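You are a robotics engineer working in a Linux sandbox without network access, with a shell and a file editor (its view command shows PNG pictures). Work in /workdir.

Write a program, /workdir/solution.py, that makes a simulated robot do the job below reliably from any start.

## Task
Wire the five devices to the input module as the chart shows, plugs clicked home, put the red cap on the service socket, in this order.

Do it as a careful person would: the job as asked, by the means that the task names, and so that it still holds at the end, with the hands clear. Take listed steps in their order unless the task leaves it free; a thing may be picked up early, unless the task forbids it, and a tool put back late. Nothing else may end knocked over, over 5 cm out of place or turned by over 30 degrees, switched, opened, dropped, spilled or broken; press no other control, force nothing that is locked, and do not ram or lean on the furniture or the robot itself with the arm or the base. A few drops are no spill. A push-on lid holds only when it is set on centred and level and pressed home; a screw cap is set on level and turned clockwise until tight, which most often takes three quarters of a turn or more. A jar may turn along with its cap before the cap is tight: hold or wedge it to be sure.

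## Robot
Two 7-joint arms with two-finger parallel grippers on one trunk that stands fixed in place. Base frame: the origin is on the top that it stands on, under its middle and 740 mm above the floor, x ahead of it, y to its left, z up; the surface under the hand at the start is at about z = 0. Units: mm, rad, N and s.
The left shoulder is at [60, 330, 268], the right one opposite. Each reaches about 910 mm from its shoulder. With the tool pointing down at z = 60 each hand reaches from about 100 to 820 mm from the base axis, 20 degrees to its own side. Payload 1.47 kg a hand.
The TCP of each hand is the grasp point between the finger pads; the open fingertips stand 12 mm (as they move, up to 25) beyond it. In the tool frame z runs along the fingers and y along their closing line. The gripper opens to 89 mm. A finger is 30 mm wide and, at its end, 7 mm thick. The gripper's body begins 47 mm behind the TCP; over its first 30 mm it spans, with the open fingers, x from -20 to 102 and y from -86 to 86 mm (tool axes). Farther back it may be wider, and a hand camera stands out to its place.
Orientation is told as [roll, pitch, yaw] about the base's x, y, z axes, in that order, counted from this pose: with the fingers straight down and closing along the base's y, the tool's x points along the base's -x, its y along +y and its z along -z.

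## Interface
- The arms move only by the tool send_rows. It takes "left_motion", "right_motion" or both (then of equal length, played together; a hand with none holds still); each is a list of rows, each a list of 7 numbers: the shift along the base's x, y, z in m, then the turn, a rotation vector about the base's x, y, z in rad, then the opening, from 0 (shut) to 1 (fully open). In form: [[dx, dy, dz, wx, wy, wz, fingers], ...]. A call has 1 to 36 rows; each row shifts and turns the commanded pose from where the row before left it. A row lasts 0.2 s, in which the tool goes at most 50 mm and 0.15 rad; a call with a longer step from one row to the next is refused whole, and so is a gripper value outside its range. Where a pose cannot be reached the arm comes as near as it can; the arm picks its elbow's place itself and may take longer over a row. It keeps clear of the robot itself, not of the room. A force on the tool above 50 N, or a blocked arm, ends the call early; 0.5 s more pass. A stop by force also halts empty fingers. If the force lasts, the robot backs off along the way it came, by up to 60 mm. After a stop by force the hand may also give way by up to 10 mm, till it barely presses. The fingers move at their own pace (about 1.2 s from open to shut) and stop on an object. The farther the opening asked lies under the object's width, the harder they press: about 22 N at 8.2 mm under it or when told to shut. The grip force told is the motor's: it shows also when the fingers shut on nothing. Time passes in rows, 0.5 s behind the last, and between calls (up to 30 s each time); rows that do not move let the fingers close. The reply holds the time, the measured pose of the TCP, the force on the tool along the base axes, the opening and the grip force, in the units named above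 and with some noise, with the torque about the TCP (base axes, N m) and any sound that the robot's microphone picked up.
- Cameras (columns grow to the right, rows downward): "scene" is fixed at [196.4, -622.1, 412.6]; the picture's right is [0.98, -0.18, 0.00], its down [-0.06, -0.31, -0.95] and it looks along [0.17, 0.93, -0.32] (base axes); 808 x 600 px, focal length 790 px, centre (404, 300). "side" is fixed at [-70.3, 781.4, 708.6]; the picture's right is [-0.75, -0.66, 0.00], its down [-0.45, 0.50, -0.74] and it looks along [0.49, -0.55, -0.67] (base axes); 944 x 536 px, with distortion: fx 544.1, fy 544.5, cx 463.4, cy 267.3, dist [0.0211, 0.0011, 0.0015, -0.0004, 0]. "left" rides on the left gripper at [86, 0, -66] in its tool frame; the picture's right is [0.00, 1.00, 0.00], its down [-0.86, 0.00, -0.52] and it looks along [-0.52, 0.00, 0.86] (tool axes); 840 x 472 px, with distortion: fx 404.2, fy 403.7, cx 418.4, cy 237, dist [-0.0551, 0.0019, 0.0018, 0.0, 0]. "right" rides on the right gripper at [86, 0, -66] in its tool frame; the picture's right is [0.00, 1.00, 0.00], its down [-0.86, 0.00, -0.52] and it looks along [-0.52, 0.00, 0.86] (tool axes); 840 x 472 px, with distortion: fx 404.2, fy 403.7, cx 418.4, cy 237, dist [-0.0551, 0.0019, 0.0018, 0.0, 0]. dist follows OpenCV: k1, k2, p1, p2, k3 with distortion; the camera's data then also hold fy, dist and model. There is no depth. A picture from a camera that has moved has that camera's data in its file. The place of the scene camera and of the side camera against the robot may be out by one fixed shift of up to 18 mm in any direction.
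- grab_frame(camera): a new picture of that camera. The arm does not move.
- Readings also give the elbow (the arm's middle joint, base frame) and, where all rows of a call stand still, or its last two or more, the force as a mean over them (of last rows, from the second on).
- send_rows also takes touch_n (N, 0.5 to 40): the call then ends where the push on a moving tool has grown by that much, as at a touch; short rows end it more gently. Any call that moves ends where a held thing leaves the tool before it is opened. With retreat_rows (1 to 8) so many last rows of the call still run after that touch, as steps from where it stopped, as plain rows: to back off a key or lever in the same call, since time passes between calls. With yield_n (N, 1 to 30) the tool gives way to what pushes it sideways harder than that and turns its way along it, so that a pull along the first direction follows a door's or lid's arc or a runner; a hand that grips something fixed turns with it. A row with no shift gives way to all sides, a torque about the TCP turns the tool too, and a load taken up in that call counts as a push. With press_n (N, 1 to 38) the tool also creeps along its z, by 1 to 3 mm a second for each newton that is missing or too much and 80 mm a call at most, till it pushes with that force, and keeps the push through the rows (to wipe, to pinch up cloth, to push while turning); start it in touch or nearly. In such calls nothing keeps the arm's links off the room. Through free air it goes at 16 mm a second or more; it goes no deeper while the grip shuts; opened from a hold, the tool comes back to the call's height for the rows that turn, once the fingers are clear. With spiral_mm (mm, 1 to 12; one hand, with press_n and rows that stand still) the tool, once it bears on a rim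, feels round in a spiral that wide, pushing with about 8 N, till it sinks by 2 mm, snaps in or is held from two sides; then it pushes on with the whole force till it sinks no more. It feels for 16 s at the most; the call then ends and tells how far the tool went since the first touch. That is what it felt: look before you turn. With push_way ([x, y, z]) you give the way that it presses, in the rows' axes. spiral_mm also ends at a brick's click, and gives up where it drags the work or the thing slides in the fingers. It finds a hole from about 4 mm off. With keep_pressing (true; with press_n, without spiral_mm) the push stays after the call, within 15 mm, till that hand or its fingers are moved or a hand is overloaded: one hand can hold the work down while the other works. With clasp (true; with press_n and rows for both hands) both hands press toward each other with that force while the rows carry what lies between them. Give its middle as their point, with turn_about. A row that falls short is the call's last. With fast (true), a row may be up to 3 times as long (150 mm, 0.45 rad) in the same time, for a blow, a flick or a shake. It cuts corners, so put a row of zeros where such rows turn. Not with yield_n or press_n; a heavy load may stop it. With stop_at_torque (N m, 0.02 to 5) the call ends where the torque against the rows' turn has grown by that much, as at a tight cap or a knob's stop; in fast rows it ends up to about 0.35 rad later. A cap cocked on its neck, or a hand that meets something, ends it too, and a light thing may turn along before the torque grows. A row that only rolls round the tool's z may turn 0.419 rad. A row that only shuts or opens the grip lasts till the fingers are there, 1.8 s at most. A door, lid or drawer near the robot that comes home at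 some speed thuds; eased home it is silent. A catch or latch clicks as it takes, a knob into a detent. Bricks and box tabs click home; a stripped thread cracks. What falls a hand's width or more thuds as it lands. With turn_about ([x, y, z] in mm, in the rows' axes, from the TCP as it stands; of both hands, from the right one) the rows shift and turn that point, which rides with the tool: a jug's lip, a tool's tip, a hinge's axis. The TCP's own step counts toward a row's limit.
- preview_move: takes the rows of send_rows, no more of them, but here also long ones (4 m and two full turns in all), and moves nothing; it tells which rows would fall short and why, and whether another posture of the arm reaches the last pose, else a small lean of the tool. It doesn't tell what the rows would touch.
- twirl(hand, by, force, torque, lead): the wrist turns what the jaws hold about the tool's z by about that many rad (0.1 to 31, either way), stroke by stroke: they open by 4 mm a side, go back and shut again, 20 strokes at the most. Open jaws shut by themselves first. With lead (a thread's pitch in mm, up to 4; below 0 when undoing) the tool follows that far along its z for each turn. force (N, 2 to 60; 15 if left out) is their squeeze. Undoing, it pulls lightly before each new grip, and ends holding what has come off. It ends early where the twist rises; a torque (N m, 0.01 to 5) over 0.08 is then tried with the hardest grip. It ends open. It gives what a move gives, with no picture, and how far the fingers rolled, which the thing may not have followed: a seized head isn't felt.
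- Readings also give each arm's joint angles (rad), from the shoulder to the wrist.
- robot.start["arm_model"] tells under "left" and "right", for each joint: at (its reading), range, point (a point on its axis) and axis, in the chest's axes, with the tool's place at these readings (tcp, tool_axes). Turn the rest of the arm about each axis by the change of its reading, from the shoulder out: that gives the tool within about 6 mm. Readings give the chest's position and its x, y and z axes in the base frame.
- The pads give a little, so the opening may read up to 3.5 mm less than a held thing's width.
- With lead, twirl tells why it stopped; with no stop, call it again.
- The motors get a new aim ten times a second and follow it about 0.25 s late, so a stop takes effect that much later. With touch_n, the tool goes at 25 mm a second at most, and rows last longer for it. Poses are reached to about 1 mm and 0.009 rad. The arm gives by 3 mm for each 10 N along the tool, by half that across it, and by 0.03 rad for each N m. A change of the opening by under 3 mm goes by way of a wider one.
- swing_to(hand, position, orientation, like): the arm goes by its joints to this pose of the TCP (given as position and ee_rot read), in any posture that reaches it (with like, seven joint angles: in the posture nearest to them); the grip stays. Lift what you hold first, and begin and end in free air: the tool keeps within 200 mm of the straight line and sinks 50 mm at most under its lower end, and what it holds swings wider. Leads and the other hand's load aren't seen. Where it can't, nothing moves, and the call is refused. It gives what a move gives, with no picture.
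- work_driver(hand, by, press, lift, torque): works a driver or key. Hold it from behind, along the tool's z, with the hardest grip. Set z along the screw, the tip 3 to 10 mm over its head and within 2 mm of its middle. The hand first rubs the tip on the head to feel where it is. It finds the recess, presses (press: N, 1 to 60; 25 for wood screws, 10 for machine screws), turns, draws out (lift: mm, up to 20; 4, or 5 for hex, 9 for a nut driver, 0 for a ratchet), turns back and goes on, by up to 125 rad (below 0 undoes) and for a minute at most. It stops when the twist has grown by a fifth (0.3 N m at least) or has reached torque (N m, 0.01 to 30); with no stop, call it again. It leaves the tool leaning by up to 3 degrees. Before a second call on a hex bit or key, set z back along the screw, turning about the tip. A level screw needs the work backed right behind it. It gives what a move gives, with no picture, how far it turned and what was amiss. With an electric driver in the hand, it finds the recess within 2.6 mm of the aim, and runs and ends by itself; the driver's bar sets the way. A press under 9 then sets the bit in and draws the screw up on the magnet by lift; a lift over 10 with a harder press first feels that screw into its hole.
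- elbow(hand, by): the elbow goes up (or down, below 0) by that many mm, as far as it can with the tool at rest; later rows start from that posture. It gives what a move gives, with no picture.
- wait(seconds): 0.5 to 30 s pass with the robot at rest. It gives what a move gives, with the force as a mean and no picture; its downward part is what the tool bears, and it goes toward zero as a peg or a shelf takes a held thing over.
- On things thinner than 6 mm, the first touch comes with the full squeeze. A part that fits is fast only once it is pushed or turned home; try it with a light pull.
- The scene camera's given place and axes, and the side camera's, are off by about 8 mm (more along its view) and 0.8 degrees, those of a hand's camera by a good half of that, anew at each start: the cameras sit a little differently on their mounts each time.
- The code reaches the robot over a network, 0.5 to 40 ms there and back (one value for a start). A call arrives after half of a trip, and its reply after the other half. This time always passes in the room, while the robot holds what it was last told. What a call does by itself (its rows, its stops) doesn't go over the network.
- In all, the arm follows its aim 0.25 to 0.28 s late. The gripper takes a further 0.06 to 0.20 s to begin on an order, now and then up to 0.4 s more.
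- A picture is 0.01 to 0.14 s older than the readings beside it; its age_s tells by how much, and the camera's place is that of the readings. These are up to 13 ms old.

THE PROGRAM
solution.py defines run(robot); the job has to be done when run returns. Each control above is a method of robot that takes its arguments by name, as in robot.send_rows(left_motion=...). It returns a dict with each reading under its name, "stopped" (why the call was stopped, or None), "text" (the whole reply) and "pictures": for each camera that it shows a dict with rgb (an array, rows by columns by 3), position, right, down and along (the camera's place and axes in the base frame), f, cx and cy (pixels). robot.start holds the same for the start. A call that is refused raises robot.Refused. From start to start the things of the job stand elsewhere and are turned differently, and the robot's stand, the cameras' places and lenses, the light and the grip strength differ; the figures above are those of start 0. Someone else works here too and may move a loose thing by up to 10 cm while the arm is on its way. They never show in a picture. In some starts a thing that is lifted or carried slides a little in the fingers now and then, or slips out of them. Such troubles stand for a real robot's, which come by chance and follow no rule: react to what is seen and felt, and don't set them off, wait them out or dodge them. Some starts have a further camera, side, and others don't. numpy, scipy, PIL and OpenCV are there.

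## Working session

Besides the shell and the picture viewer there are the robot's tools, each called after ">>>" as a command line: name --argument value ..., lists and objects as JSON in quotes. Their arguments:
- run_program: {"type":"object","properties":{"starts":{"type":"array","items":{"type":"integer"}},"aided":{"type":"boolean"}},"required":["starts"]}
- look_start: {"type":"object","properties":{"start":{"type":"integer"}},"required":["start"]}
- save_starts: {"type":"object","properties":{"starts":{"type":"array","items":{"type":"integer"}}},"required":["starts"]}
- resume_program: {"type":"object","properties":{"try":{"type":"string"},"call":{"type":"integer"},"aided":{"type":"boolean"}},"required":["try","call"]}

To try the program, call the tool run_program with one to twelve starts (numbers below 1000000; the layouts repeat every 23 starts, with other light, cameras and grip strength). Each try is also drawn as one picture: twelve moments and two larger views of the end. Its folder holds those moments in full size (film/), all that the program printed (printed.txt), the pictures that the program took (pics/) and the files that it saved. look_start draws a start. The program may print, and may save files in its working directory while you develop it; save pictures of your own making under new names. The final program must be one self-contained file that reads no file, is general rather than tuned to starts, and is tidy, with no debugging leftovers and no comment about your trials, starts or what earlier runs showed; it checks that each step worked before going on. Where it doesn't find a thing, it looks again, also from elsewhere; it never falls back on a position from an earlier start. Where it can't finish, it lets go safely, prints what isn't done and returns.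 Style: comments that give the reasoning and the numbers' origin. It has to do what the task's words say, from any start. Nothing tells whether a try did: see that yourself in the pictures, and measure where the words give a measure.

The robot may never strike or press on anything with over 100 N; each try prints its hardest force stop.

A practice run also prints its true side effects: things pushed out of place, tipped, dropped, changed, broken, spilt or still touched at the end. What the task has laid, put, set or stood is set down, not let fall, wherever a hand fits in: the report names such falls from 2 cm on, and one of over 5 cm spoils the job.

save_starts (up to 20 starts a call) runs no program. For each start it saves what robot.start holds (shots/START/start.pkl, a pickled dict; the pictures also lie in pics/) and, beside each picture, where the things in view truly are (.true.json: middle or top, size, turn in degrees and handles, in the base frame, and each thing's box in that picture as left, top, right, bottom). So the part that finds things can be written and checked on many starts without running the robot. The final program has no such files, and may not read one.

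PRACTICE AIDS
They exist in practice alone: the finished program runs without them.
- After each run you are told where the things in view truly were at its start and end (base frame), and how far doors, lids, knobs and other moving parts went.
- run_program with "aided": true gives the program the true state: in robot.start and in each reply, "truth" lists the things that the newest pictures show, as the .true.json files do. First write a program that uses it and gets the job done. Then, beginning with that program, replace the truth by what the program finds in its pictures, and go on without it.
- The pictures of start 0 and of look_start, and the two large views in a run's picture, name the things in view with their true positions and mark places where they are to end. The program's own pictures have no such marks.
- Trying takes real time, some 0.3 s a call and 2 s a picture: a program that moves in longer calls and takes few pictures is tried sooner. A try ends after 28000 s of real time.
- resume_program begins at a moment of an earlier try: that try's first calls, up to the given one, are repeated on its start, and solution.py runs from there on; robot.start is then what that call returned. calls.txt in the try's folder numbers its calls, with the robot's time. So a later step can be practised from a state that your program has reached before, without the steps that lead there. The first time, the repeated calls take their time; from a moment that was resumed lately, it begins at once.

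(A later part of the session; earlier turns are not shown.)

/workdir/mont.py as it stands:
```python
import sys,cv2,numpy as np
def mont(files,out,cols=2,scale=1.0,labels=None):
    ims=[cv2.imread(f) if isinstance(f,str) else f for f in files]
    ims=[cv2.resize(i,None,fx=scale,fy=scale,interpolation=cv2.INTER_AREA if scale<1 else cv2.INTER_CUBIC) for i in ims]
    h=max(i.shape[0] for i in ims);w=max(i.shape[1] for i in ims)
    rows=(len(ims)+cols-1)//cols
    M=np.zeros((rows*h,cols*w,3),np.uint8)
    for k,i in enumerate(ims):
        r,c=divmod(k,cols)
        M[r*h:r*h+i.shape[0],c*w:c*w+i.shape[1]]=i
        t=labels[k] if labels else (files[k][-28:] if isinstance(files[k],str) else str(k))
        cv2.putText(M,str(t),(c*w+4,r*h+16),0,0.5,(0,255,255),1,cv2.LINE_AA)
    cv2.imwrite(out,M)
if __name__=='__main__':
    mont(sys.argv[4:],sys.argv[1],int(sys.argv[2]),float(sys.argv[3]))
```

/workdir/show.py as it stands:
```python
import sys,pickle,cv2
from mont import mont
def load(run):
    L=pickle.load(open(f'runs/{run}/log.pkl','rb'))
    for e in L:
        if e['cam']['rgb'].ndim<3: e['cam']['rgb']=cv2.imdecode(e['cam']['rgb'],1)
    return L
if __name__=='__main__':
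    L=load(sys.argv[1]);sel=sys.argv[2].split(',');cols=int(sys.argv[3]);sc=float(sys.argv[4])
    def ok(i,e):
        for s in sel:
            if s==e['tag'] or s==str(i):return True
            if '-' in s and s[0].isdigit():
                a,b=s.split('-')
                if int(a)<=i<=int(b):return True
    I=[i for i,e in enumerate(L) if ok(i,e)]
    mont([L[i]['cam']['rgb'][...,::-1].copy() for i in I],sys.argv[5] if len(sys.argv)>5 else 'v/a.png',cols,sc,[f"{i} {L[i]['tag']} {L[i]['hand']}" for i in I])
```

>>> run_program --starts '[12,13,15,17,1,16,8,19]' --aided true

```text
start 12: the program ran to its end; ended at 673 s after 391 calls; force stops 0; side effects: none; picture: runs/017_start12/film.png
truly, at the start (base frame, mm): yellow lead middle [165.0, 124.0, 5.0]; yellow plug middle [274.0, 184.0, 8.0], turned -82.0 degrees; yellow plug middle [287.0, 97.0, 8.0], turned -82.0 degrees; orange lead middle [237.0, -70.0, 3.0]; orange plug middle [334.0, 8.0, 8.0], turned -72.0 degrees; orange plug middle [361.0, -76.0, 8.0], turned -72.0 degrees; purple lead middle [256.0, 85.0, 3.0]; purple plug middle [369.0, 138.0, 8.0], turned -86.0 degrees; purple plug middle [376.0, 50.0, 8.0], turned -85.0 degrees; black lead middle [255.0, -197.0, 3.0]; black plug middle [355.0, -123.0, 8.0], turned -74.0 degrees; black plug middle [379.0, -207.0, 8.0], turned -74.0 degrees; blue lead middle [248.0, -320.0, 3.0]; blue plug middle [361.0, -267.0, 8.0], turned -86.0 degrees; blue plug middle [368.0, -355.0, 8.0], turned -86.0 degrees; service socket middle [452.0, 0.0, 90.0], turned -90.0 degrees
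truly, at the end (base frame, mm): yellow lead middle [305.0, 193.0, 24.0]; yellow plug middle [413.0, 290.0, 45.0], turned -89.0 degrees; yellow plug middle [412.0, 100.0, 46.0], turned -90.0 degrees; orange lead middle [312.0, -69.0, 28.0]; orange plug middle [412.0, 50.0, 46.0], turned -90.0 degrees; orange plug middle [412.0, -190.0, 46.0], turned -90.0 degrees; purple lead middle [307.0, 101.0, 24.0]; purple plug middle [412.0, 200.0, 46.0], turned -90.0 degrees; purple plug middle [412.0, 0.0, 46.0], turned -90.0 degrees; black lead middle [310.0, -160.0, 24.0]; black plug middle [412.0, -50.0, 46.0], turned -90.0 degrees; black plug middle [412.0, -270.0, 45.0], turned -90.0 degrees; blue lead middle [314.0, -226.0, 31.0]; blue plug middle [412.0, -100.0, 46.0], turned -90.0 degrees; blue plug middle [412.0, -350.0, 46.0], turned -90.0 degrees; service socket middle [452.0, 0.0, 90.0], turned -90.0 degrees
Setback: something is in the fingers' way to the blue plug.
Setback: the blue plug is no longer where it was.
All ten plugs are home and the cap is on.
cpu 177 MB 313 min 20

start 13: the program ran to its end; ended at 489 s after 278 calls; force stops 0; side effects: none; picture: runs/017_start13/film.png
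truly, at the start (base frame, mm): yellow lead middle [238.0, 367.0, 3.0]; yellow plug middle [347.0, 429.0, 8.0], turned -81.0 degrees; yellow plug middle [360.0, 342.0, 8.0], turned -81.0 degrees; orange lead middle [207.0, 110.0, 3.0]; orange plug middle [321.0, 161.0, 8.0], turned -87.0 degrees; orange plug middle [326.0, 73.0, 8.0], turned -87.0 degrees; purple lead middle [226.0, 227.0, 3.0]; purple plug middle [334.0, 290.0, 8.0], turned -81.0 degrees; purple plug middle [348.0, 203.0, 8.0], turned -81.0 degrees; black lead middle [204.0, 65.0, 4.0]; black plug middle [318.0, 115.0, 8.0], turned -87.0 degrees; black plug middle [323.0, 28.0, 8.0], turned -86.0 degrees; blue lead middle [215.0, -83.0, 3.0]; blue plug middle [334.0, -45.0, 8.0], turned -93.0 degrees; blue plug middle [330.0, -133.0, 8.0], turned -93.0 degrees; service socket middle [452.0, 150.0, 90.0], turned -90.0 degrees
truly, at the end (base frame, mm): yellow lead middle [305.0, 343.0, 24.0]; yellow plug middle [412.0, 440.0, 46.0], turned -89.0 degrees; yellow plug middle [412.0, 250.0, 46.0], turned -90.0 degrees; orange lead middle [314.0, 79.0, 23.0]; orange plug middle [412.0, 200.0, 45.0], turned -90.0 degrees; orange plug middle [412.0, -40.0, 45.0], turned -90.0 degrees; purple lead middle [307.0, 249.0, 24.0]; purple plug middle [413.0, 350.0, 45.0], turned -90.0 degrees; purple plug middle [412.0, 150.0, 45.0], turned -90.0 degrees; black lead middle [310.0, -10.0, 25.0]; black plug middle [412.0, 100.0, 45.0], turned -91.0 degrees; black plug middle [412.0, -120.0, 46.0], turned -90.0 degrees; blue lead middle [317.0, -77.0, 24.0]; blue plug middle [412.0, 50.0, 46.0], turned -89.0 degrees; blue plug middle [412.0, -200.0, 46.0], turned -90.0 degrees; service socket middle [452.0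, 150.0, 90.0], turned -90.0 degrees
All ten plugs are home and the cap is on.
cpu 121 MB 311 min 15

start 15: the program ran to its end; ended at 801 s after 417 calls; force stops 1, the hardest at 50 N; side effects: none; picture: runs/017_start15/film.png
truly, at the start (base frame, mm): yellow lead middle [160.0, 196.0, 5.0]; yellow plug middle [239.0, 293.0, 8.0], turned -60.0 degrees; yellow plug middle [283.0, 217.0, 8.0], turned -61.0 degrees; orange lead middle [254.0, 76.0, 3.0]; orange plug middle [375.0, 108.0, 8.0], turned -96.0 degrees; orange plug middle [365.0, 20.0, 8.0], turned -96.0 degrees; purple lead middle [252.0, 203.0, 3.0]; purple plug middle [360.0, 266.0, 8.0], turned -80.0 degrees; purple plug middle [375.0, 179.0, 8.0], turned -80.0 degrees; black lead middle [217.0, -31.0, 3.0]; black plug middle [342.0, -22.0, 8.0], turned -106.0 degrees; black plug middle [317.0, -107.0, 8.0], turned -106.0 degrees; blue lead middle [170.0, -175.0, 3.0]; blue plug middle [294.0, -169.0, 8.0], turned -108.0 degrees; blue plug middle [268.0, -252.0, 8.0], turned -108.0 degrees; service socket middle [452.0, 100.0, 90.0], turned -90.0 degrees
truly, at the end (base frame, mm): yellow lead middle [322.0, 330.0, 60.0]; yellow plug middle [412.0, 391.0, 46.0], turned -90.0 degrees; yellow plug middle [410.0, 201.0, 45.0], turned -92.0 degrees; orange lead middle [314.0, 32.0, 22.0]; orange plug middle [412.0, 150.0, 45.0], turned -90.0 degrees; orange plug middle [412.0, -90.0, 46.0], turned -90.0 degrees; purple lead middle [306.0, 198.0, 24.0]; purple plug middle [412.0, 300.0, 46.0], turned -90.0 degrees; purple plug middle [412.0, 100.0, 44.0], turned -91.0 degrees; black lead middle [310.0, -59.0, 23.0]; black plug middle [412.0, 50.0, 46.0], turned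 -90.0 degrees; black plug middle [412.0, -170.0, 45.0], turned -90.0 degrees; blue lead middle [315.0, -126.0, 29.0]; blue plug middle [412.0, 0.0, 46.0], turned -89.0 degrees; blue plug middle [412.0, -250.0, 45.0], turned -90.0 degrees; service socket middle [452.0, 100.0, 90.0], turned -90.0 degrees
Setback: stopped in row 2 (left hand): the force on the tool passed its limit at 50 N (the readings are from a
Setback: stopped in row 7 (left hand): the held thing left the tool; the commanded pose is now the measured on
Setback: no arm reaches the cap.
Setback: no arm reaches the cap.
Setback: no arm reaches the cap.
Setback: no arm reaches the cap.
Setback: no arm reaches the cap.
Setback: no arm reaches the cap.
Not done: the cap on the service socket.
cpu 179 MB 314 min 24

start 17: the program ran to its end; ended at 531 s after 302 calls; force stops 0; side effects: none; picture: runs/017_start17/film.png
truly, at the start (base frame, mm): yellow lead middle [253.0, 369.0, 3.0]; yellow plug middle [338.0, 442.0, 8.0], turned -78.0 degrees; yellow plug middle [389.0, 365.0, 8.0], turned -77.0 degrees; orange lead middle [255.0, 220.0, 3.0]; orange plug middle [373.0, 259.0, 8.0], turned -92.0 degrees; orange plug middle [371.0, 171.0, 8.0], turned -93.0 degrees; purple lead middle [255.0, 356.0, 4.0]; purple plug middle [382.0, 399.0, 8.0], turned -87.0 degrees; purple plug middle [361.0, 309.0, 8.0], turned -86.0 degrees; black lead middle [239.0, 190.0, 6.0]; black plug middle [359.0, 225.0, 8.0], turned -92.0 degrees; black plug middle [354.0, 145.0, 8.0], turned -95.0 degrees; blue lead middle [244.0, 109.0, 3.0]; blue plug middle [364.0, 72.0, 8.0], turned -128.0 degrees; blue plug middle [310.0, 3.0, 8.0], turned -128.0 degrees; service socket middle [452.0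, 250.0, 90.0], turned -90.0 degrees
truly, at the end (base frame, mm): yellow lead middle [306.0, 444.0, 24.0]; yellow plug middle [413.0, 540.0, 46.0], turned -90.0 degrees; yellow plug middle [412.0, 350.0, 46.0], turned -90.0 degrees; orange lead middle [314.0, 180.0, 24.0]; orange plug middle [412.0, 300.0, 46.0], turned -90.0 degrees; orange plug middle [412.0, 60.0, 46.0], turned -90.0 degrees; purple lead middle [306.0, 350.0, 28.0]; purple plug middle [412.0, 450.0, 46.0], turned -89.0 degrees; purple plug middle [413.0, 250.0, 45.0], turned -90.0 degrees; black lead middle [310.0, 91.0, 24.0]; black plug middle [412.0, 200.0, 46.0], turned -91.0 degrees; black plug middle [412.0, -20.0, 45.0], turned -90.0 degrees; blue lead middle [316.0, 23.0, 23.0]; blue plug middle [412.0, 150.0, 45.0], turned -90.0 degrees; blue plug middle [412.0, -100.0, 45.0], turned -90.0 degrees; service socket middle [452.0, 250.0, 90.0], turned -90.0 degrees
All ten plugs are home and the cap is on.
cpu 127 MB 310 min 16

start 1: the program ran to its end; ended at 466 s after 264 calls; force stops 0; side effects: none; picture: runs/017_start1/film.png
truly, at the start (base frame, mm): yellow lead middle [241.0, 303.0, 3.0]; yellow plug middle [337.0, 384.0, 8.0], turned -71.0 degrees; yellow plug middle [366.0, 301.0, 8.0], turned -71.0 degrees; orange lead middle [236.0, 200.0, 6.0]; orange plug middle [363.0, 212.0, 8.0], turned -98.0 degrees; orange plug middle [337.0, 139.0, 8.0], turned -107.0 degrees; purple lead middle [247.0, 193.0, 3.0]; purple plug middle [351.0, 253.0, 8.0], turned -81.0 degrees; purple plug middle [375.0, 167.0, 8.0], turned -86.0 degrees; black lead middle [201.0, 77.0, 3.0]; black plug middle [325.0, 59.0, 8.0], turned -117.0 degrees; black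 plug middle [283.0, -15.0, 8.0], turned -121.0 degrees; blue lead middle [242.0, -196.0, 3.0]; blue plug middle [358.0, -150.0, 8.0], turned -89.0 degrees; blue plug middle [360.0, -238.0, 8.0], turned -89.0 degrees; service socket middle [452.0, 100.0, 90.0], turned -90.0 degrees
truly, at the end (base frame, mm): yellow lead middle [305.0, 294.0, 25.0]; yellow plug middle [412.0, 390.0, 46.0], turned -90.0 degrees; yellow plug middle [412.0, 200.0, 46.0], turned -90.0 degrees; orange lead middle [312.0, 31.0, 29.0]; orange plug middle [412.0, 150.0, 46.0], turned -91.0 degrees; orange plug middle [412.0, -90.0, 46.0], turned -90.0 degrees; purple lead middle [307.0, 200.0, 24.0]; purple plug middle [412.0, 300.0, 46.0], turned -90.0 degrees; purple plug middle [412.0, 100.0, 46.0], turned -91.0 degrees; black lead middle [310.0, -61.0, 24.0]; black plug middle [412.0, 50.0, 46.0], turned -89.0 degrees; black plug middle [412.0, -170.0, 45.0], turned -90.0 degrees; blue lead middle [316.0, -126.0, 26.0]; blue plug middle [412.0, 0.0, 46.0], turned -89.0 degrees; blue plug middle [412.0, -250.0, 46.0], turned -90.0 degrees; service socket middle [452.0, 100.0, 90.0], turned -90.0 degrees
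All ten plugs are home and the cap is on.
cpu 122 MB 312 min 15

start 16: the program ran to its end; ended at 468 s after 275 calls; force stops 0; side effects: none; picture: runs/017_start16/film.png
truly, at the start (base frame, mm): yellow lead middle [246.0, 240.0, 3.0]; yellow plug middle [360.0, 291.0, 8.0], turned -87.0 degrees; yellow plug middle [366.0, 203.0, 8.0], turned -87.0 degrees; orange lead middle [254.0, 62.0, 3.0]; orange plug middle [366.0, 117.0, 8.0], turned -85.0 degrees; orange plug middle [375.0, 30.0, 8.0], turned -85.0 degrees; purple lead middle [198.0, 185.0, 5.0]; purple plug middle [312.0, 239.0, 8.0], turned -81.0 degrees; purple plug middle [317.0, 154.0, 8.0], turned -86.0 degrees; black lead middle [235.0, -109.0, 3.0]; black plug middle [327.0, -24.0, 8.0], turned -68.0 degrees; black plug middle [360.0, -105.0, 8.0], turned -68.0 degrees; blue lead middle [192.0, -175.0, 5.0]; blue plug middle [316.0, -171.0, 8.0], turned -107.0 degrees; blue plug middle [288.0, -255.0, 8.0], turned -110.0 degrees; service socket middle [452.0, 100.0, 90.0], turned -90.0 degrees
truly, at the end (base frame, mm): yellow lead middle [305.0, 294.0, 23.0]; yellow plug middle [413.0, 390.0, 45.0], turned -90.0 degrees; yellow plug middle [413.0, 200.0, 45.0], turned -90.0 degrees; orange lead middle [314.0, 38.0, 31.0]; orange plug middle [412.0, 150.0, 45.0], turned -90.0 degrees; orange plug middle [412.0, -90.0, 45.0], turned -90.0 degrees; purple lead middle [306.0, 201.0, 27.0]; purple plug middle [412.0, 300.0, 46.0], turned -90.0 degrees; purple plug middle [412.0, 100.0, 46.0], turned -90.0 degrees; black lead middle [318.0, -39.0, 43.0]; black plug middle [412.0, 49.0, 46.0], turned -89.0 degrees; black plug middle [411.0, -169.0, 46.0],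 turned -92.0 degrees; blue lead middle [314.0, -128.0, 29.0]; blue plug middle [412.0, -1.0, 46.0], turned -88.0 degrees; blue plug middle [412.0, -250.0, 45.0], turned -90.0 degrees; service socket middle [452.0, 100.0, 90.0], turned -90.0 degrees
All ten plugs are home and the cap is on.
cpu 116 MB 313 min 15

start 8: the program ran to its end; ended at 588 s after 332 calls; force stops 0; side effects: none; picture: runs/017_start8/film.png
truly, at the start (base frame, mm): yellow lead middle [240.0, 460.0, 3.0]; yellow plug middle [316.0, 559.0, 8.0], turned -58.0 degrees; yellow plug middle [362.0, 484.0, 8.0], turned -58.0 degrees; orange lead middle [237.0, 220.0, 3.0]; orange plug middle [349.0, 263.0, 8.0], turned -90.0 degrees; orange plug middle [359.0, 177.0, 8.0], turned -95.0 degrees; purple lead middle [258.0, 334.0, 3.0]; purple plug middle [369.0, 392.0, 8.0], turned -83.0 degrees; purple plug middle [379.0, 304.0, 8.0], turned -83.0 degrees; black lead middle [222.0, 196.0, 4.0]; black plug middle [361.0, 216.0, 8.0], turned -100.0 degrees; black plug middle [310.0, 129.0, 8.0], turned -93.0 degrees; blue lead middle [139.0, 21.0, 3.0]; blue plug middle [263.0, 6.0, 8.0], turned -117.0 degrees; blue plug middle [223.0, -72.0, 8.0], turned -117.0 degrees; service socket middle [452.0, 250.0, 90.0], turned -90.0 degrees
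truly, at the end (base frame, mm): yellow lead middle [305.0, 443.0, 25.0]; yellow plug middle [413.0, 540.0, 45.0], turned -89.0 degrees; yellow plug middle [412.0, 350.0, 46.0], turned -90.0 degrees; orange lead middle [314.0, 180.0, 23.0]; orange plug middle [412.0, 300.0, 45.0], turned -90.0 degrees; orange plug middle [412.0, 60.0, 46.0], turned -90.0 degrees; purple lead middle [307.0, 350.0, 24.0]; purple plug middle [413.0, 450.0, 45.0], turned -90.0 degrees; purple plug middle [412.0, 250.0, 45.0], turned -90.0 degrees; black lead middle [308.0, 90.0, 29.0]; black plug middle [412.0, 200.0, 46.0], turned -90.0 degrees; black plug middle [412.0, -20.0, 46.0], turned -90.0 degrees; blue lead middle [315.0, 24.0, 28.0]; blue plug middle [413.0, 150.0, 45.0], turned -90.0 degrees; blue plug middle [412.0, -100.0, 46.0], turned -90.0 degrees; filter bowl middle [320.0, -450.0, 74.0], turned -90.0 degrees
All ten plugs are home and the cap is on.
cpu 143 MB 313 min 18

start 19: the program ran to its end; ended at 523 s after 303 calls; force stops 0; side effects: none; picture: runs/017_start19/film.png
truly, at the start (base frame, mm): yellow lead middle [248.0, 411.0, 3.0]; yellow plug middle [373.0, 410.0, 8.0], turned -111.0 degrees; yellow plug middle [340.0, 328.0, 8.0], turned -111.0 degrees; orange lead middle [222.0, 80.0, 3.0]; orange plug middle [338.0, 128.0, 8.0], turned -87.0 degrees; orange plug middle [340.0, 40.0, 8.0], turned -88.0 degrees; purple lead middle [240.0, 126.0, 4.0]; purple plug middle [353.0, 180.0, 8.0], turned -85.0 degrees; purple plug middle [361.0, 92.0, 8.0], turned -85.0 degrees; black lead middle [240.0, -32.0, 3.0]; black plug middle [364.0, -17.0, 8.0], turned -104.0 degrees; black plug middle [343.0, -103.0, 8.0], turned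 -104.0 degrees; blue lead middle [183.0, -168.0, 3.0]; blue plug middle [308.0, -169.0, 8.0], turned -111.0 degrees; blue plug middle [277.0, -251.0, 8.0], turned -111.0 degrees; service socket middle [452.0, 100.0, 90.0], turned -90.0 degrees
truly, at the end (base frame, mm): yellow lead middle [305.0, 293.0, 24.0]; yellow plug middle [413.0, 390.0, 45.0], turned -90.0 degrees; yellow plug middle [413.0, 200.0, 45.0], turned -90.0 degrees; orange lead middle [313.0, 30.0, 27.0]; orange plug middle [412.0, 150.0, 45.0], turned -90.0 degrees; orange plug middle [412.0, -90.0, 45.0], turned -89.0 degrees; purple lead middle [307.0, 200.0, 24.0]; purple plug middle [412.0, 300.0, 46.0], turned -90.0 degrees; purple plug middle [412.0, 100.0, 46.0], turned -90.0 degrees; black lead middle [310.0, -61.0, 25.0]; black plug middle [412.0, 50.0, 46.0], turned -89.0 degrees; black plug middle [412.0, -170.0, 46.0], turned -90.0 degrees; blue lead middle [314.0, -127.0, 28.0]; blue plug middle [411.0, -1.0, 46.0], turned -88.0 degrees; blue plug middle [412.0, -250.0, 45.0], turned -90.0 degrees; service socket middle [452.0, 100.0, 90.0], turned -90.0 degrees
Setback: stopped in row 7 (right hand): the held thing left the tool; the commanded pose is now the measured o
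All ten plugs are home and the cap is on.
cpu 138 MB 311 min 17
```

```bash
cd /workdir; for s in 15 12 19 16; do echo == $s; cut -c1-200 runs/017_start$s/sum.txt; done
```

```text
== 15
stock 10 [('pur', 79, {'yel': 160})] (-184,-418,8 h0 p90 s0.88)
80s #17 li blue PORTE (-163,-352,9 h-19 p-3 s0.99)  
119s #21 li orange VOYANT (-65,-80,7 h-6 p-1 s0.98)  
160s #25 li black X4 (-87,-122,8 h-16 p-1 s0.93)  ora84
197s #29 li orange X2 (-47,6,8 h23 p-2 s0.97) STAGE 
   lay (-80,20,8 h0 p0 s0.00)
230s #32 li purple X3 (-55,80,8 h9 p-1 s0.98)  
278s #38 li yellow X1 (-144,113,8 h37 p-1 s0.98)  
318s #42 lo yellow RIDEAU (-189,207,8 h57 p-2 s0.98)  
   DRAW worth 30 -> (-204,171,8 h57 p-2 s0.98) 
432s #46 li yellow RIDEAU (-240,123,8 h102 p-2 s0.98)  
   lay (-80,108,8 h0 p0 s0.00)
467s #49 li yellow RIDEAU (-80,107,8 h-1 p-3 s0.97)  
   push plug_in no snap [-16.9 304.6  63.9]
Setback: stopped in row 2 (left hand): the force on the tool passed its limit at 50 N (the readings are from after the stop); the commanded pose is now the measured one.
511s #53 ri blue X5 (-117,-252,8 h24 p-2 s0.99)  
544s #57 li orange X2 (-80,19,9 h26 p-5 s0.94)  pur8
   cost 3.8 gap 25.0 (-6,-0,18 h180 p10 s0.00)
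577s #61 ri black CAMERA (-107,-211,7 h-36 p-1 s0.92)  blu20
611s #67 li yellow RIDEAU (-25,231,8 h-30 p1 s0.90)  
   cost 2.0 gap 25.0 (-14,-0,22 h-180 p10 s0.00)
641s #71 li purple CAPTEUR (-69,164,8 h39 p-2 s0.88)  
   cost 3.9 gap 25.0 (8,0,17 h180 p10 s0.00)
   lay (-80,200,8 h0 p0 s0.00)
Setback: stopped in row 7 (left hand): the held thing left the tool; the commanded pose is now the measured one.
663s #74 li purple CAPTEUR (-68,157,8 h33 p-4 s0.87)  
   cost 4.1 gap 25.0 (18,0,16 h-180 p10 s0.00)
   lay (-80,200,8 h0 p0 s0.00)
688s #77 li purple CAPTEUR (-81,194,8 h35 p-3 s0.89)  yel-16
   cost 1.6 gap 25.0 (-3,0,18 h180 p10 s0.00)
Setback: no arm reaches the cap.
Setback: no arm reaches the cap.
Setback: no arm reaches the cap.
Setback: no arm reaches the cap.
Setback: no arm reaches the cap.
Setback: no arm reaches the cap.
Not done: the cap on the service socket.
== 12
stock 10 [] (-148,-321,8 h0 p90 s0.91)
99s #21 ro blue PORTE (-62,-354,8 h4 p-1 s0.99)  
168s #29 ri orange VOYANT (-68,-75,7 h18 p-1 s0.97) STAGE 
   lay (-130,-175,8 h0 p0 s0.00)
200s #32 ri black X4 (-74,-122,8 h15 p-3 s0.95)  ora108
235s #36 ri blue X5 (-69,-265,8 h4 p-1 s0.99) STAGE 
   lay (-80,-100,8 h0 p0 s0.00)
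263s #39 ri black CAMERA (-47,-206,8 h-10 p-0 s0.90)  blu72
306s #45 ri blue X5 (-25,-111,9 h42 p-6 s0.89)  
   cost 4.6 gap 25.0 (-10,0,20 h-180 p17 s0.00)
Setback: something is in the fingers' way to the blue plug.
329s #48 li yellow RIDEAU (-155,185,7 h8 p-1 s0.98)  
362s #52 li purple CAPTEUR (-60,139,8 h4 p-1 s0.98)  yel71
393s #56 li yellow X1 (-165,132,8 h-71 p-2 s0.98)  
433s #60 li purple X3 (-52,52,8 h-16 p-1 s0.97)  
464s #64 li orange X2 (-95,9,8 h11 p-1 s0.83)  
   DRAW worth 4.4 -> (-149,-4,8 h11 p-1 s0.83) 
496s #66 li orange X2 (-149,-1,8 h15 p-2 s0.98)  
526s #70 ri blue X5 (-25,-111,10 h43 p-2 s0.88)  
   DRAW worth 7.5 -> (-77,-94,10 h43 p-2 s0.88) 
553s #72 ri orange VOYANT (-106,-182,8 h-41 p-2 s0.99)  blu12
583s #76 ri blue X5 (-57,-117,19 h66 p0 s0.74)  
Setback: the blue plug is no longer where it was.
599s #79 li blue X5 (-56,-118,14 h57 p-23 s0.95)  
   cost 1.6 gap 25.0 (-10,-0,20 h-180 p17 s0.00)
clicked True
All ten plugs are home and the cap is on.
== 19
stock 10 [('ora', 28, {'pur': 144})] (-45,-427,8 h0 p90 s0.97)
71s #17 ri blue PORTE (-154,-351,8 h-20 p-2 s0.99)  
120s #23 ri orange VOYANT (-90,-60,8 h2 p-2 s0.99)  
Setback: stopped in row 7 (right hand): the held thing left the tool; the commanded pose is now the measured one.
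147s #26 li purple CAPTEUR (-77,80,8 h5 p-2 s0.99)  
180s #30 li yellow X1 (-89,228,8 h-21 p-2 s0.98)  
214s #34 li orange X2 (-92,29,9 h1 p-4 s0.99)  pur23
   cost 1.8 gap 20.0 (-6,0,18 h180 p10 s0.00)
244s #38 li purple X3 (-64,-13,8 h-41 p-3 s0.99)  
284s #42 lo yellow RIDEAU (-57,301,8 h34 p-1 s0.97)  
316s #46 ri black X4 (-66,-117,8 h-14 p-0 s0.94)  
347s #50 ri blue X5 (-108,-255,8 h22 p-1 s0.99)  
383s #54 ri black CAMERA (-86,-202,8 h-25 p-2 s0.93)  blu32
413s #58 ri orange VOYANT (-86,-63,7 h-16 p-1 s0.88)  
   DRAW worth 3.6 -> (-137,-43,7 h-16 p-1 s0.88) 
442s #60 ri orange VOYANT (-132,-64,8 h-38 p-0 s0.91)  
   covered
clicked True
All ten plugs are home and the cap is on.
== 16
stock 10 [('bla', -205, {'blu': 84})] (14,-452,6 h0 p90 s0.89)
68s #17 ri blue PORTE (-142,-354,8 h-20 p-5 s0.98)  
102s #21 ri black CAMERA (-69,-205,8 h22 p-1 s0.90)  
141s #25 ri orange VOYANT (-55,-70,8 h5 p-2 s0.93)  
176s #29 ri black X4 (-103,-122,8 h28 p-2 s0.92)  ora62
212s #33 li orange X2 (-64,13,8 h35 p-4 s0.98)  
243s #37 li purple X3 (-113,54,8 h4 p-3 s0.98)  
273s #41 li yellow RIDEAU (-70,191,8 h3 p-2 s0.97)  
303s #45 li purple CAPTEUR (-107,151,7 h36 p-2 s0.97)  
333s #49 li yellow X1 (-63,98,9 h-32 p-4 s0.97)  pur75
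362s #53 ri blue X5 (-96,-254,8 h14 p-3 s0.87)  
   DRAW worth 3.3 -> (-148,-272,8 h14 p-3 s0.87) 
391s #55 ri blue X5 (-160,-245,8 h54 p-0 s0.90)  
   covered
clicked True
All ten plugs are home and the cap is on.
```

View /workdir/runs/017_start15/film.png

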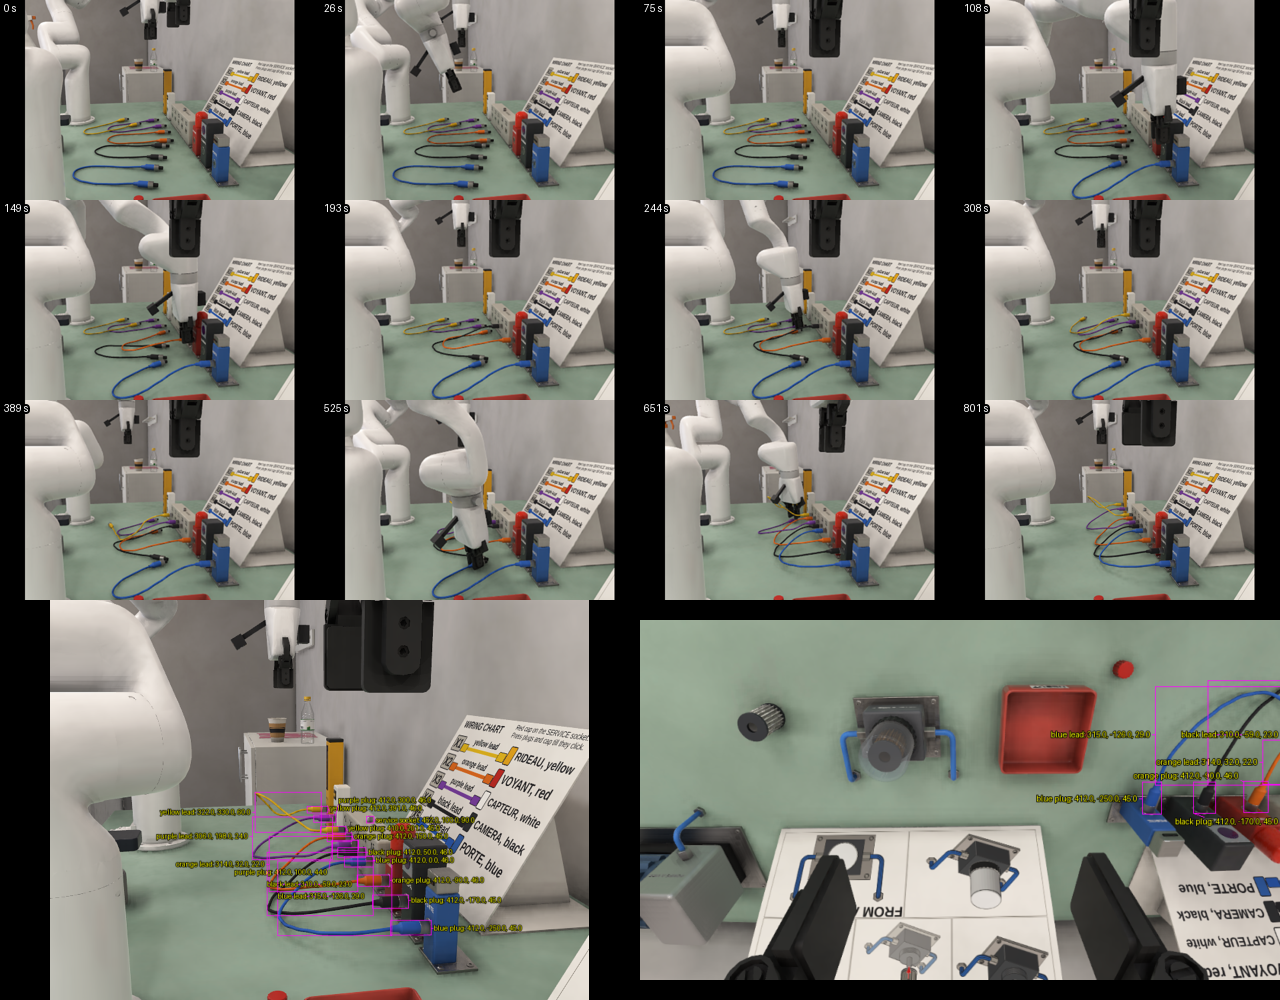

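```bash
cd /workdir && awk '/carry_out 278s/{p=1} /carry_out 511s/{p=0} p' runs/017_start15/detail.txt | grep -v -e '^   loose' -e '^   seating' | cut -c1-190 | awk '/unreachable/{n++; if(n>0 && last==$2$3){c++; if(c>2) next} else c=0; last=$2$3} !/unreachable/{last=""} {print}' | sed -n 18,140p; python3 show.py 017_start15 37,41,45,48,50,51,66,70,76 3 .6
```

```text
>> bring_arm 
   l 307.9 [-100.9  279.6  327.4] e [-1.  -0.6 -2.8] f [ 0.1  0.2 -0.4] o 25.4  
   posture left ('inward',) 307.9 [0.81, -0.94, -0.59, 2.33, -0.47, 1.66, -2.75]
   unreachable left inward [-198.4  188.2   26.2] [-26.7 299.1  60.8]
   unreachable left inward [-200.7  186.8   27.4] [-29.4 299.7  61.8]
   unreachable left inward [-199.9  187.3   24.8] [-28.4 298.4  59.5]
   posture left ('outward',) 314.3 [-0.94, -0.65, 0.16, 2.31, 0.1, 1.48, 2.32]
   unreachable left outward [-198.4  188.2   26.2] [-26.7 299.1  60.8]
   unreachable left outward [-200.7  186.8   27.4] [-29.4 299.7  61.8]
   unreachable left outward [-199.9  187.3   24.8] [-28.4 298.4  59.5]
   posture left ('outward',) 314.3 [-0.94, -0.65, 0.16, 2.31, 0.1, 1.48, 2.32]
   unreachable left outward [-198.4  188.2   26.2] [-89.2 290.   25.8]
   unreachable left outward [-196.4  189.3   24.6] [-86.9 290.   24.3]
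   unreachable left outward [-200.7  186.8   27.4] [-91.9 290.   26.9]
>> look_over 
   l 316.6 [-131.2  229.6  176.2] e [-1.2 -0.5  1.2] f [-0.2 -0.1  0.3] o 88.5  
   pic 40 look_over
   l 318.1 [-129.1  159.6  174.7] e [ 0.9 -0.5 -0.3] f [-0.3 -0.1 -0.2] o 88.5  
   pic 41 look_over
   choice ('RIDEAU', '(-189,207,8 h57 p-2 s0.98)', 2)
>> carry_out 318s #42 lo yellow RIDEAU (-189,207,8 h57 p-2 s0.98)  
   unreachable left outward [-193.4  199.7   26.2] [-26.7 299.2  60.9]
   unreachable left outward [-194.8  197.4   27.4] [-29.5 299.7  61.9]
   unreachable left outward [-194.3  198.3   24.7] [-28.4 298.4  59.5]
>> draw_out 
   unreachable left outward [-213.3  167.6   24.3] [-240.7  120.    24.3]
   unreachable left outward [-219.3  157.3   24.3] [-245.4  108.9   24.3]
   unreachable left outward [-224.7  146.6   24.3] [-249.6   97.5   24.3]
   l 332.2 [-241.5   52.7   79.5] e [-0.6 -0.5 -0.9] f [-0.2 -0.2  0.8] o 15.4  
   l 334.3 [-240.4   55.1   45.2] e [ 0.4  1.9 -0.2] f [ 0.  -0.3  0.7] o 15.4 {'touch_n': 4} 
   l 336.5 [-242.1   52.7   29.5] e [-1.2 -0.5  1.1] f [ 0.4 -1.6  1.5] o 15.4 {'touch_n': 4} ['stopped in row 7 (left hand): TOUCH']
   l 337.9 [-242.    52.7   29.5] e  f [-0.1  0.1 -0.4] o 3.2  
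   l 340.6 [-257.2   16.4   39.8] e [ 8.4 13.4  0.3] f [3.4 1.4 0.2] o 3.2 {'touch_n': 5} ['stopped in row 8 (left hand): TOUCH']
>> put_down 
   l 341.3 [-257.1   16.7   44.1] e [ 0.1  0.3 -0.4] f [ 2.2  0.5 -0.6] o 3.2  
   l 343.1 [-257.2   16.9   30.4] e [ 0.   0.5 -0.1] f [4.  1.4 1.2] o 3.2 {'touch_n': 4} 
   l 345.4 [-256.1   17.7   30.6] e  f [ 0.3 -0.3  1.5] o 12.9  
   l 346.7 [-263.3    3.2   92.2] e [ 1.6  0.5 -0. ] f [ 8.5  4.5 -1.3] o 14.9  
   choice ('RIDEAU', '(-204,171,8 h57 p-2 s0.98)', 2)
>> bring_arm 
   l 351.1 [-156.1  417.9  331.1] e [-6.3 -2.3  0.9] f [-0.7 -0.1  0.4] o 12.9  
   posture left ('inward',) 357.6 [0.9, -0.98, -0.62, 2.31, -0.52, 1.7, -2.7]
   unreachable left inward [-208.6  163.4   26.2] [-26.7 299.2  60.9]
   unreachable left inward [-210.1  161.1   27.4] [-29.5 299.7  61.9]
   unreachable left inward [-209.5  162.    24.7] [-28.4 298.4  59.5]
   posture left ('outward',) 363.9 [-0.95, -0.65, 0.17, 2.31, 0.1, 1.48, 2.32]
   unreachable left outward [-208.6  163.4   26.2] [-26.7 299.2  60.9]
   unreachable left outward [-210.1  161.1   27.4] [-29.5 299.7  61.9]
   unreachable left outward [-209.5  162.    24.7] [-28.4 298.4  59.5]
   posture left ('inward',) 370.4 [0.9, -0.99, -0.62, 2.31, -0.52, 1.7, -2.69]
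   unreachable left inward [-208.6  163.4   26.2] [-89.2 290.   25.9]
   unreachable left inward [-207.3  165.3   24.7] [-86.9 290.   24.4]
   unreachable left inward [-210.1  161.1   27.4] [-92. 290.  27.]
>> look_over 
   l 372.2 [-131.   204.7  174. ] e [-1. -1. -1.] f [-0.6 -0.7 -0.3] o 88.8  
   pic 42 look_over
   l 373.6 [-128.6  136.1  176.4] e [1.4 0.4 1.4] f [0.1 0.3 0.1] o 88.8  
   pic 43 look_over
   choice ('RIDEAU', '(-239,123,9 h102 p-4 s0.98)', 2)
>> bring_arm 
   l 382.5 [-98.2 280.2 330.3] e [ 1.7 -0.   0.1] f [-0.2  0.  -0.3] o 88.8  
   posture left ('inward',) 382.5 [0.91, -0.98, -0.63, 2.3, -0.52, 1.7, -2.69]
   unreachable left inward [-237.7  115.1   25.8] [-26.4 298.3  59.5]
   unreachable left inward [-237.1  112.7   27.1] [-29.  298.9  60.4]
   unreachable left inward [-237.3  113.2   26. ] [-28.4 298.4  59.5]
   posture left ('outward',) 388.8 [-0.94, -0.65, 0.16, 2.31, 0.1, 1.48, 2.32]
   unreachable left outward [-237.7  115.1   25.8] [-26.4 298.3  59.5]
   unreachable left outward [-237.1  112.7   27.1] [-29.  298.9  60.4]
   unreachable left outward [-237.3  113.2   26. ] [-28.4 298.4  59.5]
   posture left ('inward',) 395.3 [0.9, -0.99, -0.62, 2.31, -0.51, 1.7, -2.69]
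   unreachable left inward [-237.7  115.1   25.8] [-88.9 290.   24.2]
   unreachable left inward [-238.1  117.1   25.8] [-86.9 290.   24.3]
   unreachable left inward [-237.1  112.7   27.1] [-91.5 290.   25.3]
   posture left ('outward',) 401.6 [-0.94, -0.66, 0.16, 2.32, 0.1, 1.48, 2.32]
   unreachable left outward [-237.7  115.1   25.8] [-88.9 290.   24.2]
   unreachable left outward [-238.1  117.1   25.8] [-86.9 290.   24.3]
   unreachable left outward [-237.1  112.7   27.1] [-91.5 290.   25.3]
   posture left ('inward',) 408.1 [0.9, -0.98, -0.62, 2.31, -0.51, 1.7, -2.69]
   unreachable left inward [-237.7  115.1   25.8] [-113.9  221.4   24.2]
   unreachable left inward [-238.1  117.1   25.8] [-111.9  221.4   24.3]
   unreachable left inward [-237.1  112.7   27.1] [-116.5  221.4   25.3]
   posture left ('outward',) 414.5 [-0.94, -0.65, 0.16, 2.31, 0.1, 1.48, 2.33]
   unreachable left outward [-237.7  115.1   25.8] [-113.9  221.4   24.2]
   unreachable left outward [-238.1  117.1   25.8] [-111.9  221.4   24.3]
   unreachable left outward [-237.1  112.7   27.1] [-116.5  221.4   25.3]
   posture right ('inward',) 420.9 [0.89, -0.98, -0.62, 2.31, -0.51, 1.7, -2.7]
   unreachable right inward [-237.7  115.1   25.8] [-113.9  221.4   24.2]
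   unreachable right inward [-238.1  117.1   25.8] [-111.9  221.4   24.3]
   unreachable right inward [-237.1  112.7   27.1] [-116.5  221.4   25.3]
   posture left ('inward',) 427.8 [0.89, -0.98, -0.62, 2.31, -0.51, 1.7, -2.7]
   unreachable left inward [-237.7  115.1   25.8] [-88.9 107.7  24.2]
   unreachable left inward [-238.1  117.1   25.8] [-86.9 107.7  24.3]
>> look_over 
   l 429.8 [-133.6  158.1  175.7] e [-3.6  0.4  0.7] f [-0.8  0.6 -0.2] o 88.8  
   pic 44 look_over
   l 432.0 [-127.7   88.6  174.6] e [ 2.3  0.9 -0.4] f [ 0.1  0.  -0.2] o 88.8  
   pic 45 look_over
   choice ('RIDEAU', '(-240,123,8 h102 p-2 s0.98)', 2)
>> carry_out 432s #46 li yellow RIDEAU (-240,123,8 h102 p-2 s0.98)  
   unreachable left inward [-237.8  114.3   26.1] [-26.6 298.9  60.4]
   unreachable left inward [-237.2  111.8   27.3] [-29.3 299.5  61.4]
   unreachable left inward [-237.4  112.6   25.1] [-28.4 298.4  59.5]
>> draw_out 
>> pick 
   l 445.2 [-235.7  110.3   80.6] e [ 1.5 -1.5  1.2] f [-0.9 -0.1 -0.3] o 24.9  
   pic 46 pick
   l 447.8 [-237.5  112.6   43.4] e [-0.1  0.8 -1. ] f [-0.1 -0.1 -0.3] o 24.9 {'touch_n': 4} 
   l 450.1 [-237.2  111.2   28.5] e [ 0.2 -0.6  1.1] f [-0.2 -0.5  0.1] o 24.9 {'touch_n': 4} ['stopped in row 7 (left hand): TOUCH']
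   l 451.2 [-237.1  111.    28.8] e  f [0.2 0.7 1.9] o 15.3  
>> lay_down    lay (-80,108,8 h0 p0 s0.00)
   l 454.8 [-96.6 108.3  76.3] e [ 0.4  0.7 -2. ] f [ 0.3  0.1 -0.3] o 15.3  
>> put_down 
   l 455.7 [-92.3 105.8  45.1] e [-0.3 -1.8  1.3] f [ 1.2 -0.2  1.8] o 15.3  
   l 457.6 [-92.6 109.   29.4] e [-0.6  1.4 -0.4] f [-0.7 -0.7  0.8] o 15.3 {'touch_n': 4} 
   l 458.8 [-92.3 109.1  29.7] e  f [0.4 1.5 1.2] o 24.9  
   l 460.1 [-111.4  108.7   93. ] e [-0.3 -0.4 -0.6] f [ 0.5 -0.4  0.1] o 24.9  
   choice ('RIDEAU', '(-80,108,8 h0 p0 s0.00)', 2)
>> bring_arm 
   l 463.2 [-99.4 280.3 329.6] e [ 0.5  0.1 -0.6] f [-0.4 -0.5  0.8] o 24.9  
   posture left ('inward',) 463.2 [0.75, -0.91, -0.56, 2.32, -0.44, 1.63, -2.79]
>> look_over 
   l 465.1 [-80.  143.4 175.1] e [0.  0.8 0.1] f [ 0.2 -0.7  0.2] o 88.9  
   pic 47 look_over
```

View /workdir/v/a.png

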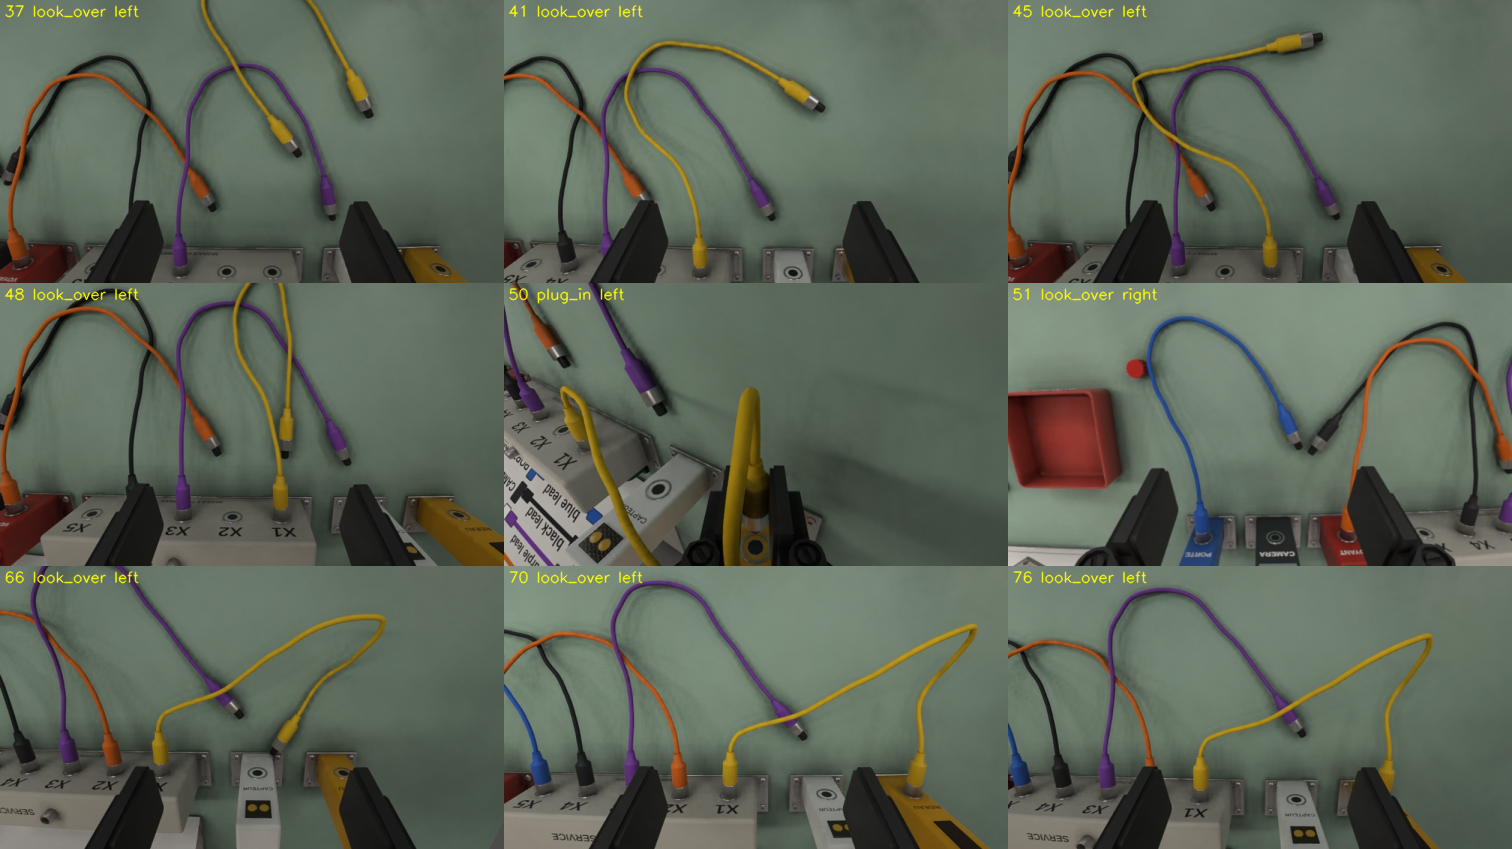

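```bash
cd /workdir && awk '/carry_out 278s/{p=1} /carry_out 432s/{p=0} p' runs/017_start15/detail.txt | grep -e unreach -e posture -e '>>' | sed -n 5,50p | cut -c1-110;  awk '/carry_out 467s/{p=1} /carry_out 511s/{p=0} p' runs/017_start15/detail.txt | grep -v -e '^   loose' -e '^   seating' | cut -c1-250 | sed -n 8,22p
```

```text
>> bring_arm 
   posture left ('inward',) 307.9 [0.81, -0.94, -0.59, 2.33, -0.47, 1.66, -2.75]
   unreachable left inward [-198.4  188.2   26.2] [-26.7 299.1  60.8]
   unreachable left inward [-200.7  186.8   27.4] [-29.4 299.7  61.8]
   unreachable left inward [-199.9  187.3   24.8] [-28.4 298.4  59.5]
   posture left ('outward',) 314.3 [-0.94, -0.65, 0.16, 2.31, 0.1, 1.48, 2.32]
   unreachable left outward [-198.4  188.2   26.2] [-26.7 299.1  60.8]
   unreachable left outward [-200.7  186.8   27.4] [-29.4 299.7  61.8]
   unreachable left outward [-199.9  187.3   24.8] [-28.4 298.4  59.5]
   posture left ('outward',) 314.3 [-0.94, -0.65, 0.16, 2.31, 0.1, 1.48, 2.32]
   unreachable left outward [-198.4  188.2   26.2] [-89.2 290.   25.8]
   unreachable left outward [-196.4  189.3   24.6] [-86.9 290.   24.3]
   unreachable left outward [-200.7  186.8   27.4] [-91.9 290.   26.9]
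   unreachable left outward [-203.9  185.    28.3] [-95.7 290.   27.7]
   unreachable left outward [-192.6  191.5   26.9] [-85.9 290.   28.6]
>> look_over 
>> carry_out 318s #42 lo yellow RIDEAU (-189,207,8 h57 p-2 s0.98)  
   unreachable left outward [-193.4  199.7   26.2] [-26.7 299.2  60.9]
   unreachable left outward [-194.8  197.4   27.4] [-29.5 299.7  61.9]
   unreachable left outward [-194.3  198.3   24.7] [-28.4 298.4  59.5]
   unreachable left outward [-193.4  199.7   26.2] [-89.2 290.   25.9]
   unreachable left outward [-192.1  201.6   24.7] [-86.9 290.   24.4]
   unreachable left outward [-194.8  197.4   27.4] [-92. 290.  27.]
   unreachable left outward [-196.8  194.3   28.3] [-95.7 290.   27.8]
   unreachable left outward [-189.7  205.4   26.9] [-85.9 290.   28.8]
   unreachable left outward [-186.7  210.    28.4] [-85.5 290.   34. ]
   unreachable left outward [-193.4  199.7   26.2] [-89.2 248.5  25.9]
   unreachable left outward [-192.1  201.6   24.7] [-86.9 248.5  24.4]
   unreachable left outward [-194.8  197.4   27.4] [-92.  248.5  27. ]
   unreachable left outward [-196.8  194.3   28.3] [-95.7 248.5  27.8]
   unreachable left outward [-189.7  205.4   26.9] [-85.9 248.5  28.8]
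   unreachable left outward [-186.7  210.    28.4] [-85.5 248.5  34. ]
   unreachable left outward [-193.4  199.7   26.2] [-89.2 222.   25.9]
   unreachable left outward [-192.1  201.6   24.7] [-86.9 222.   24.4]
   unreachable left outward [-194.8  197.4   27.4] [-92. 222.  27.]
   unreachable left outward [-196.8  194.3   28.3] [-95.7 222.   27.8]
   unreachable left outward [-189.7  205.4   26.9] [-85.9 222.   28.8]
   unreachable left outward [-186.7  210.    28.4] [-85.5 222.   34. ]
   unreachable left outward [-193.4  199.7   26.2] [-89.2 222.   25.9]
   unreachable left outward [-192.1  201.6   24.7] [-86.9 222.   24.4]
   unreachable left outward [-194.8  197.4   27.4] [-92. 222.  27.]
   unreachable left outward [-196.8  194.3   28.3] [-95.7 222.   27.8]
   unreachable left outward [-189.7  205.4   26.9] [-85.9 222.   28.8]
   unreachable left outward [-186.7  210.    28.4] [-85.5 222.   34. ]
>> draw_out 
   unreachable left outward [-213.3  167.6   24.3] [-240.7  120.    24.3]
   l 481.0 [-87.1 106.7  27.3] e  f [ 0.  -0.7  1. ] o 15.1  
>> plug_in 
   l 484.5 [-58.  299.1  61.8] e [-0.1 -0.5  0.2] f [ 1.2  0.3 -0.7] o 15.1  
   pic 50 plug_in
   held (-51,289,45 h-0 p-0 s0.58) nose moved [-0.  -0.5 -0.1]
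   l 486.9 [-42.  300.3  61.1] e [-1.1  0.4 -0.7] f [-0.2 -1.2 -0.1] o 3.2  
   l 497.2 [-16.9 304.6  63.9] e  f [-0.5 -0.7  0.7] o 3.2 {'press_n': 20, 'spiral_mm': 5} ['the left tool went since the first touch: [0.9, 3.6, 2.6]', 'stopped in row 2 (left hand): the force on the tool passed its limit at 50 N (the readings are f
PRINT    push plug_in no snap [-16.9 304.6  63.9]
PRINT Setback: stopped in row 2 (left hand): the force on the tool passed its limit at 50 N (the readings are from after the stop); the commanded pose is now the measured one.
>> recover 
   l 499.4 [-84.4 304.2  62.8] e [ 0.6 -0.5 -1.1] f [0.3 0.9 1.2] o 2.9  
>> put_down 
   l 500.3 [-86.2 304.6  42.7] e [-1.2 -0.1  1.1] f [-0.1  1.   0. ] o 2.9  
   l 502.3 [-84.  304.   27.1] e [ 1.  -0.7 -0.5] f [-1.1  0.5  0.4] o 2.9 {'touch_n': 4} 
   l 503.2 [-83.9 304.2  27.5] e  f [0.  0.3 1.7] o 13.0  
```

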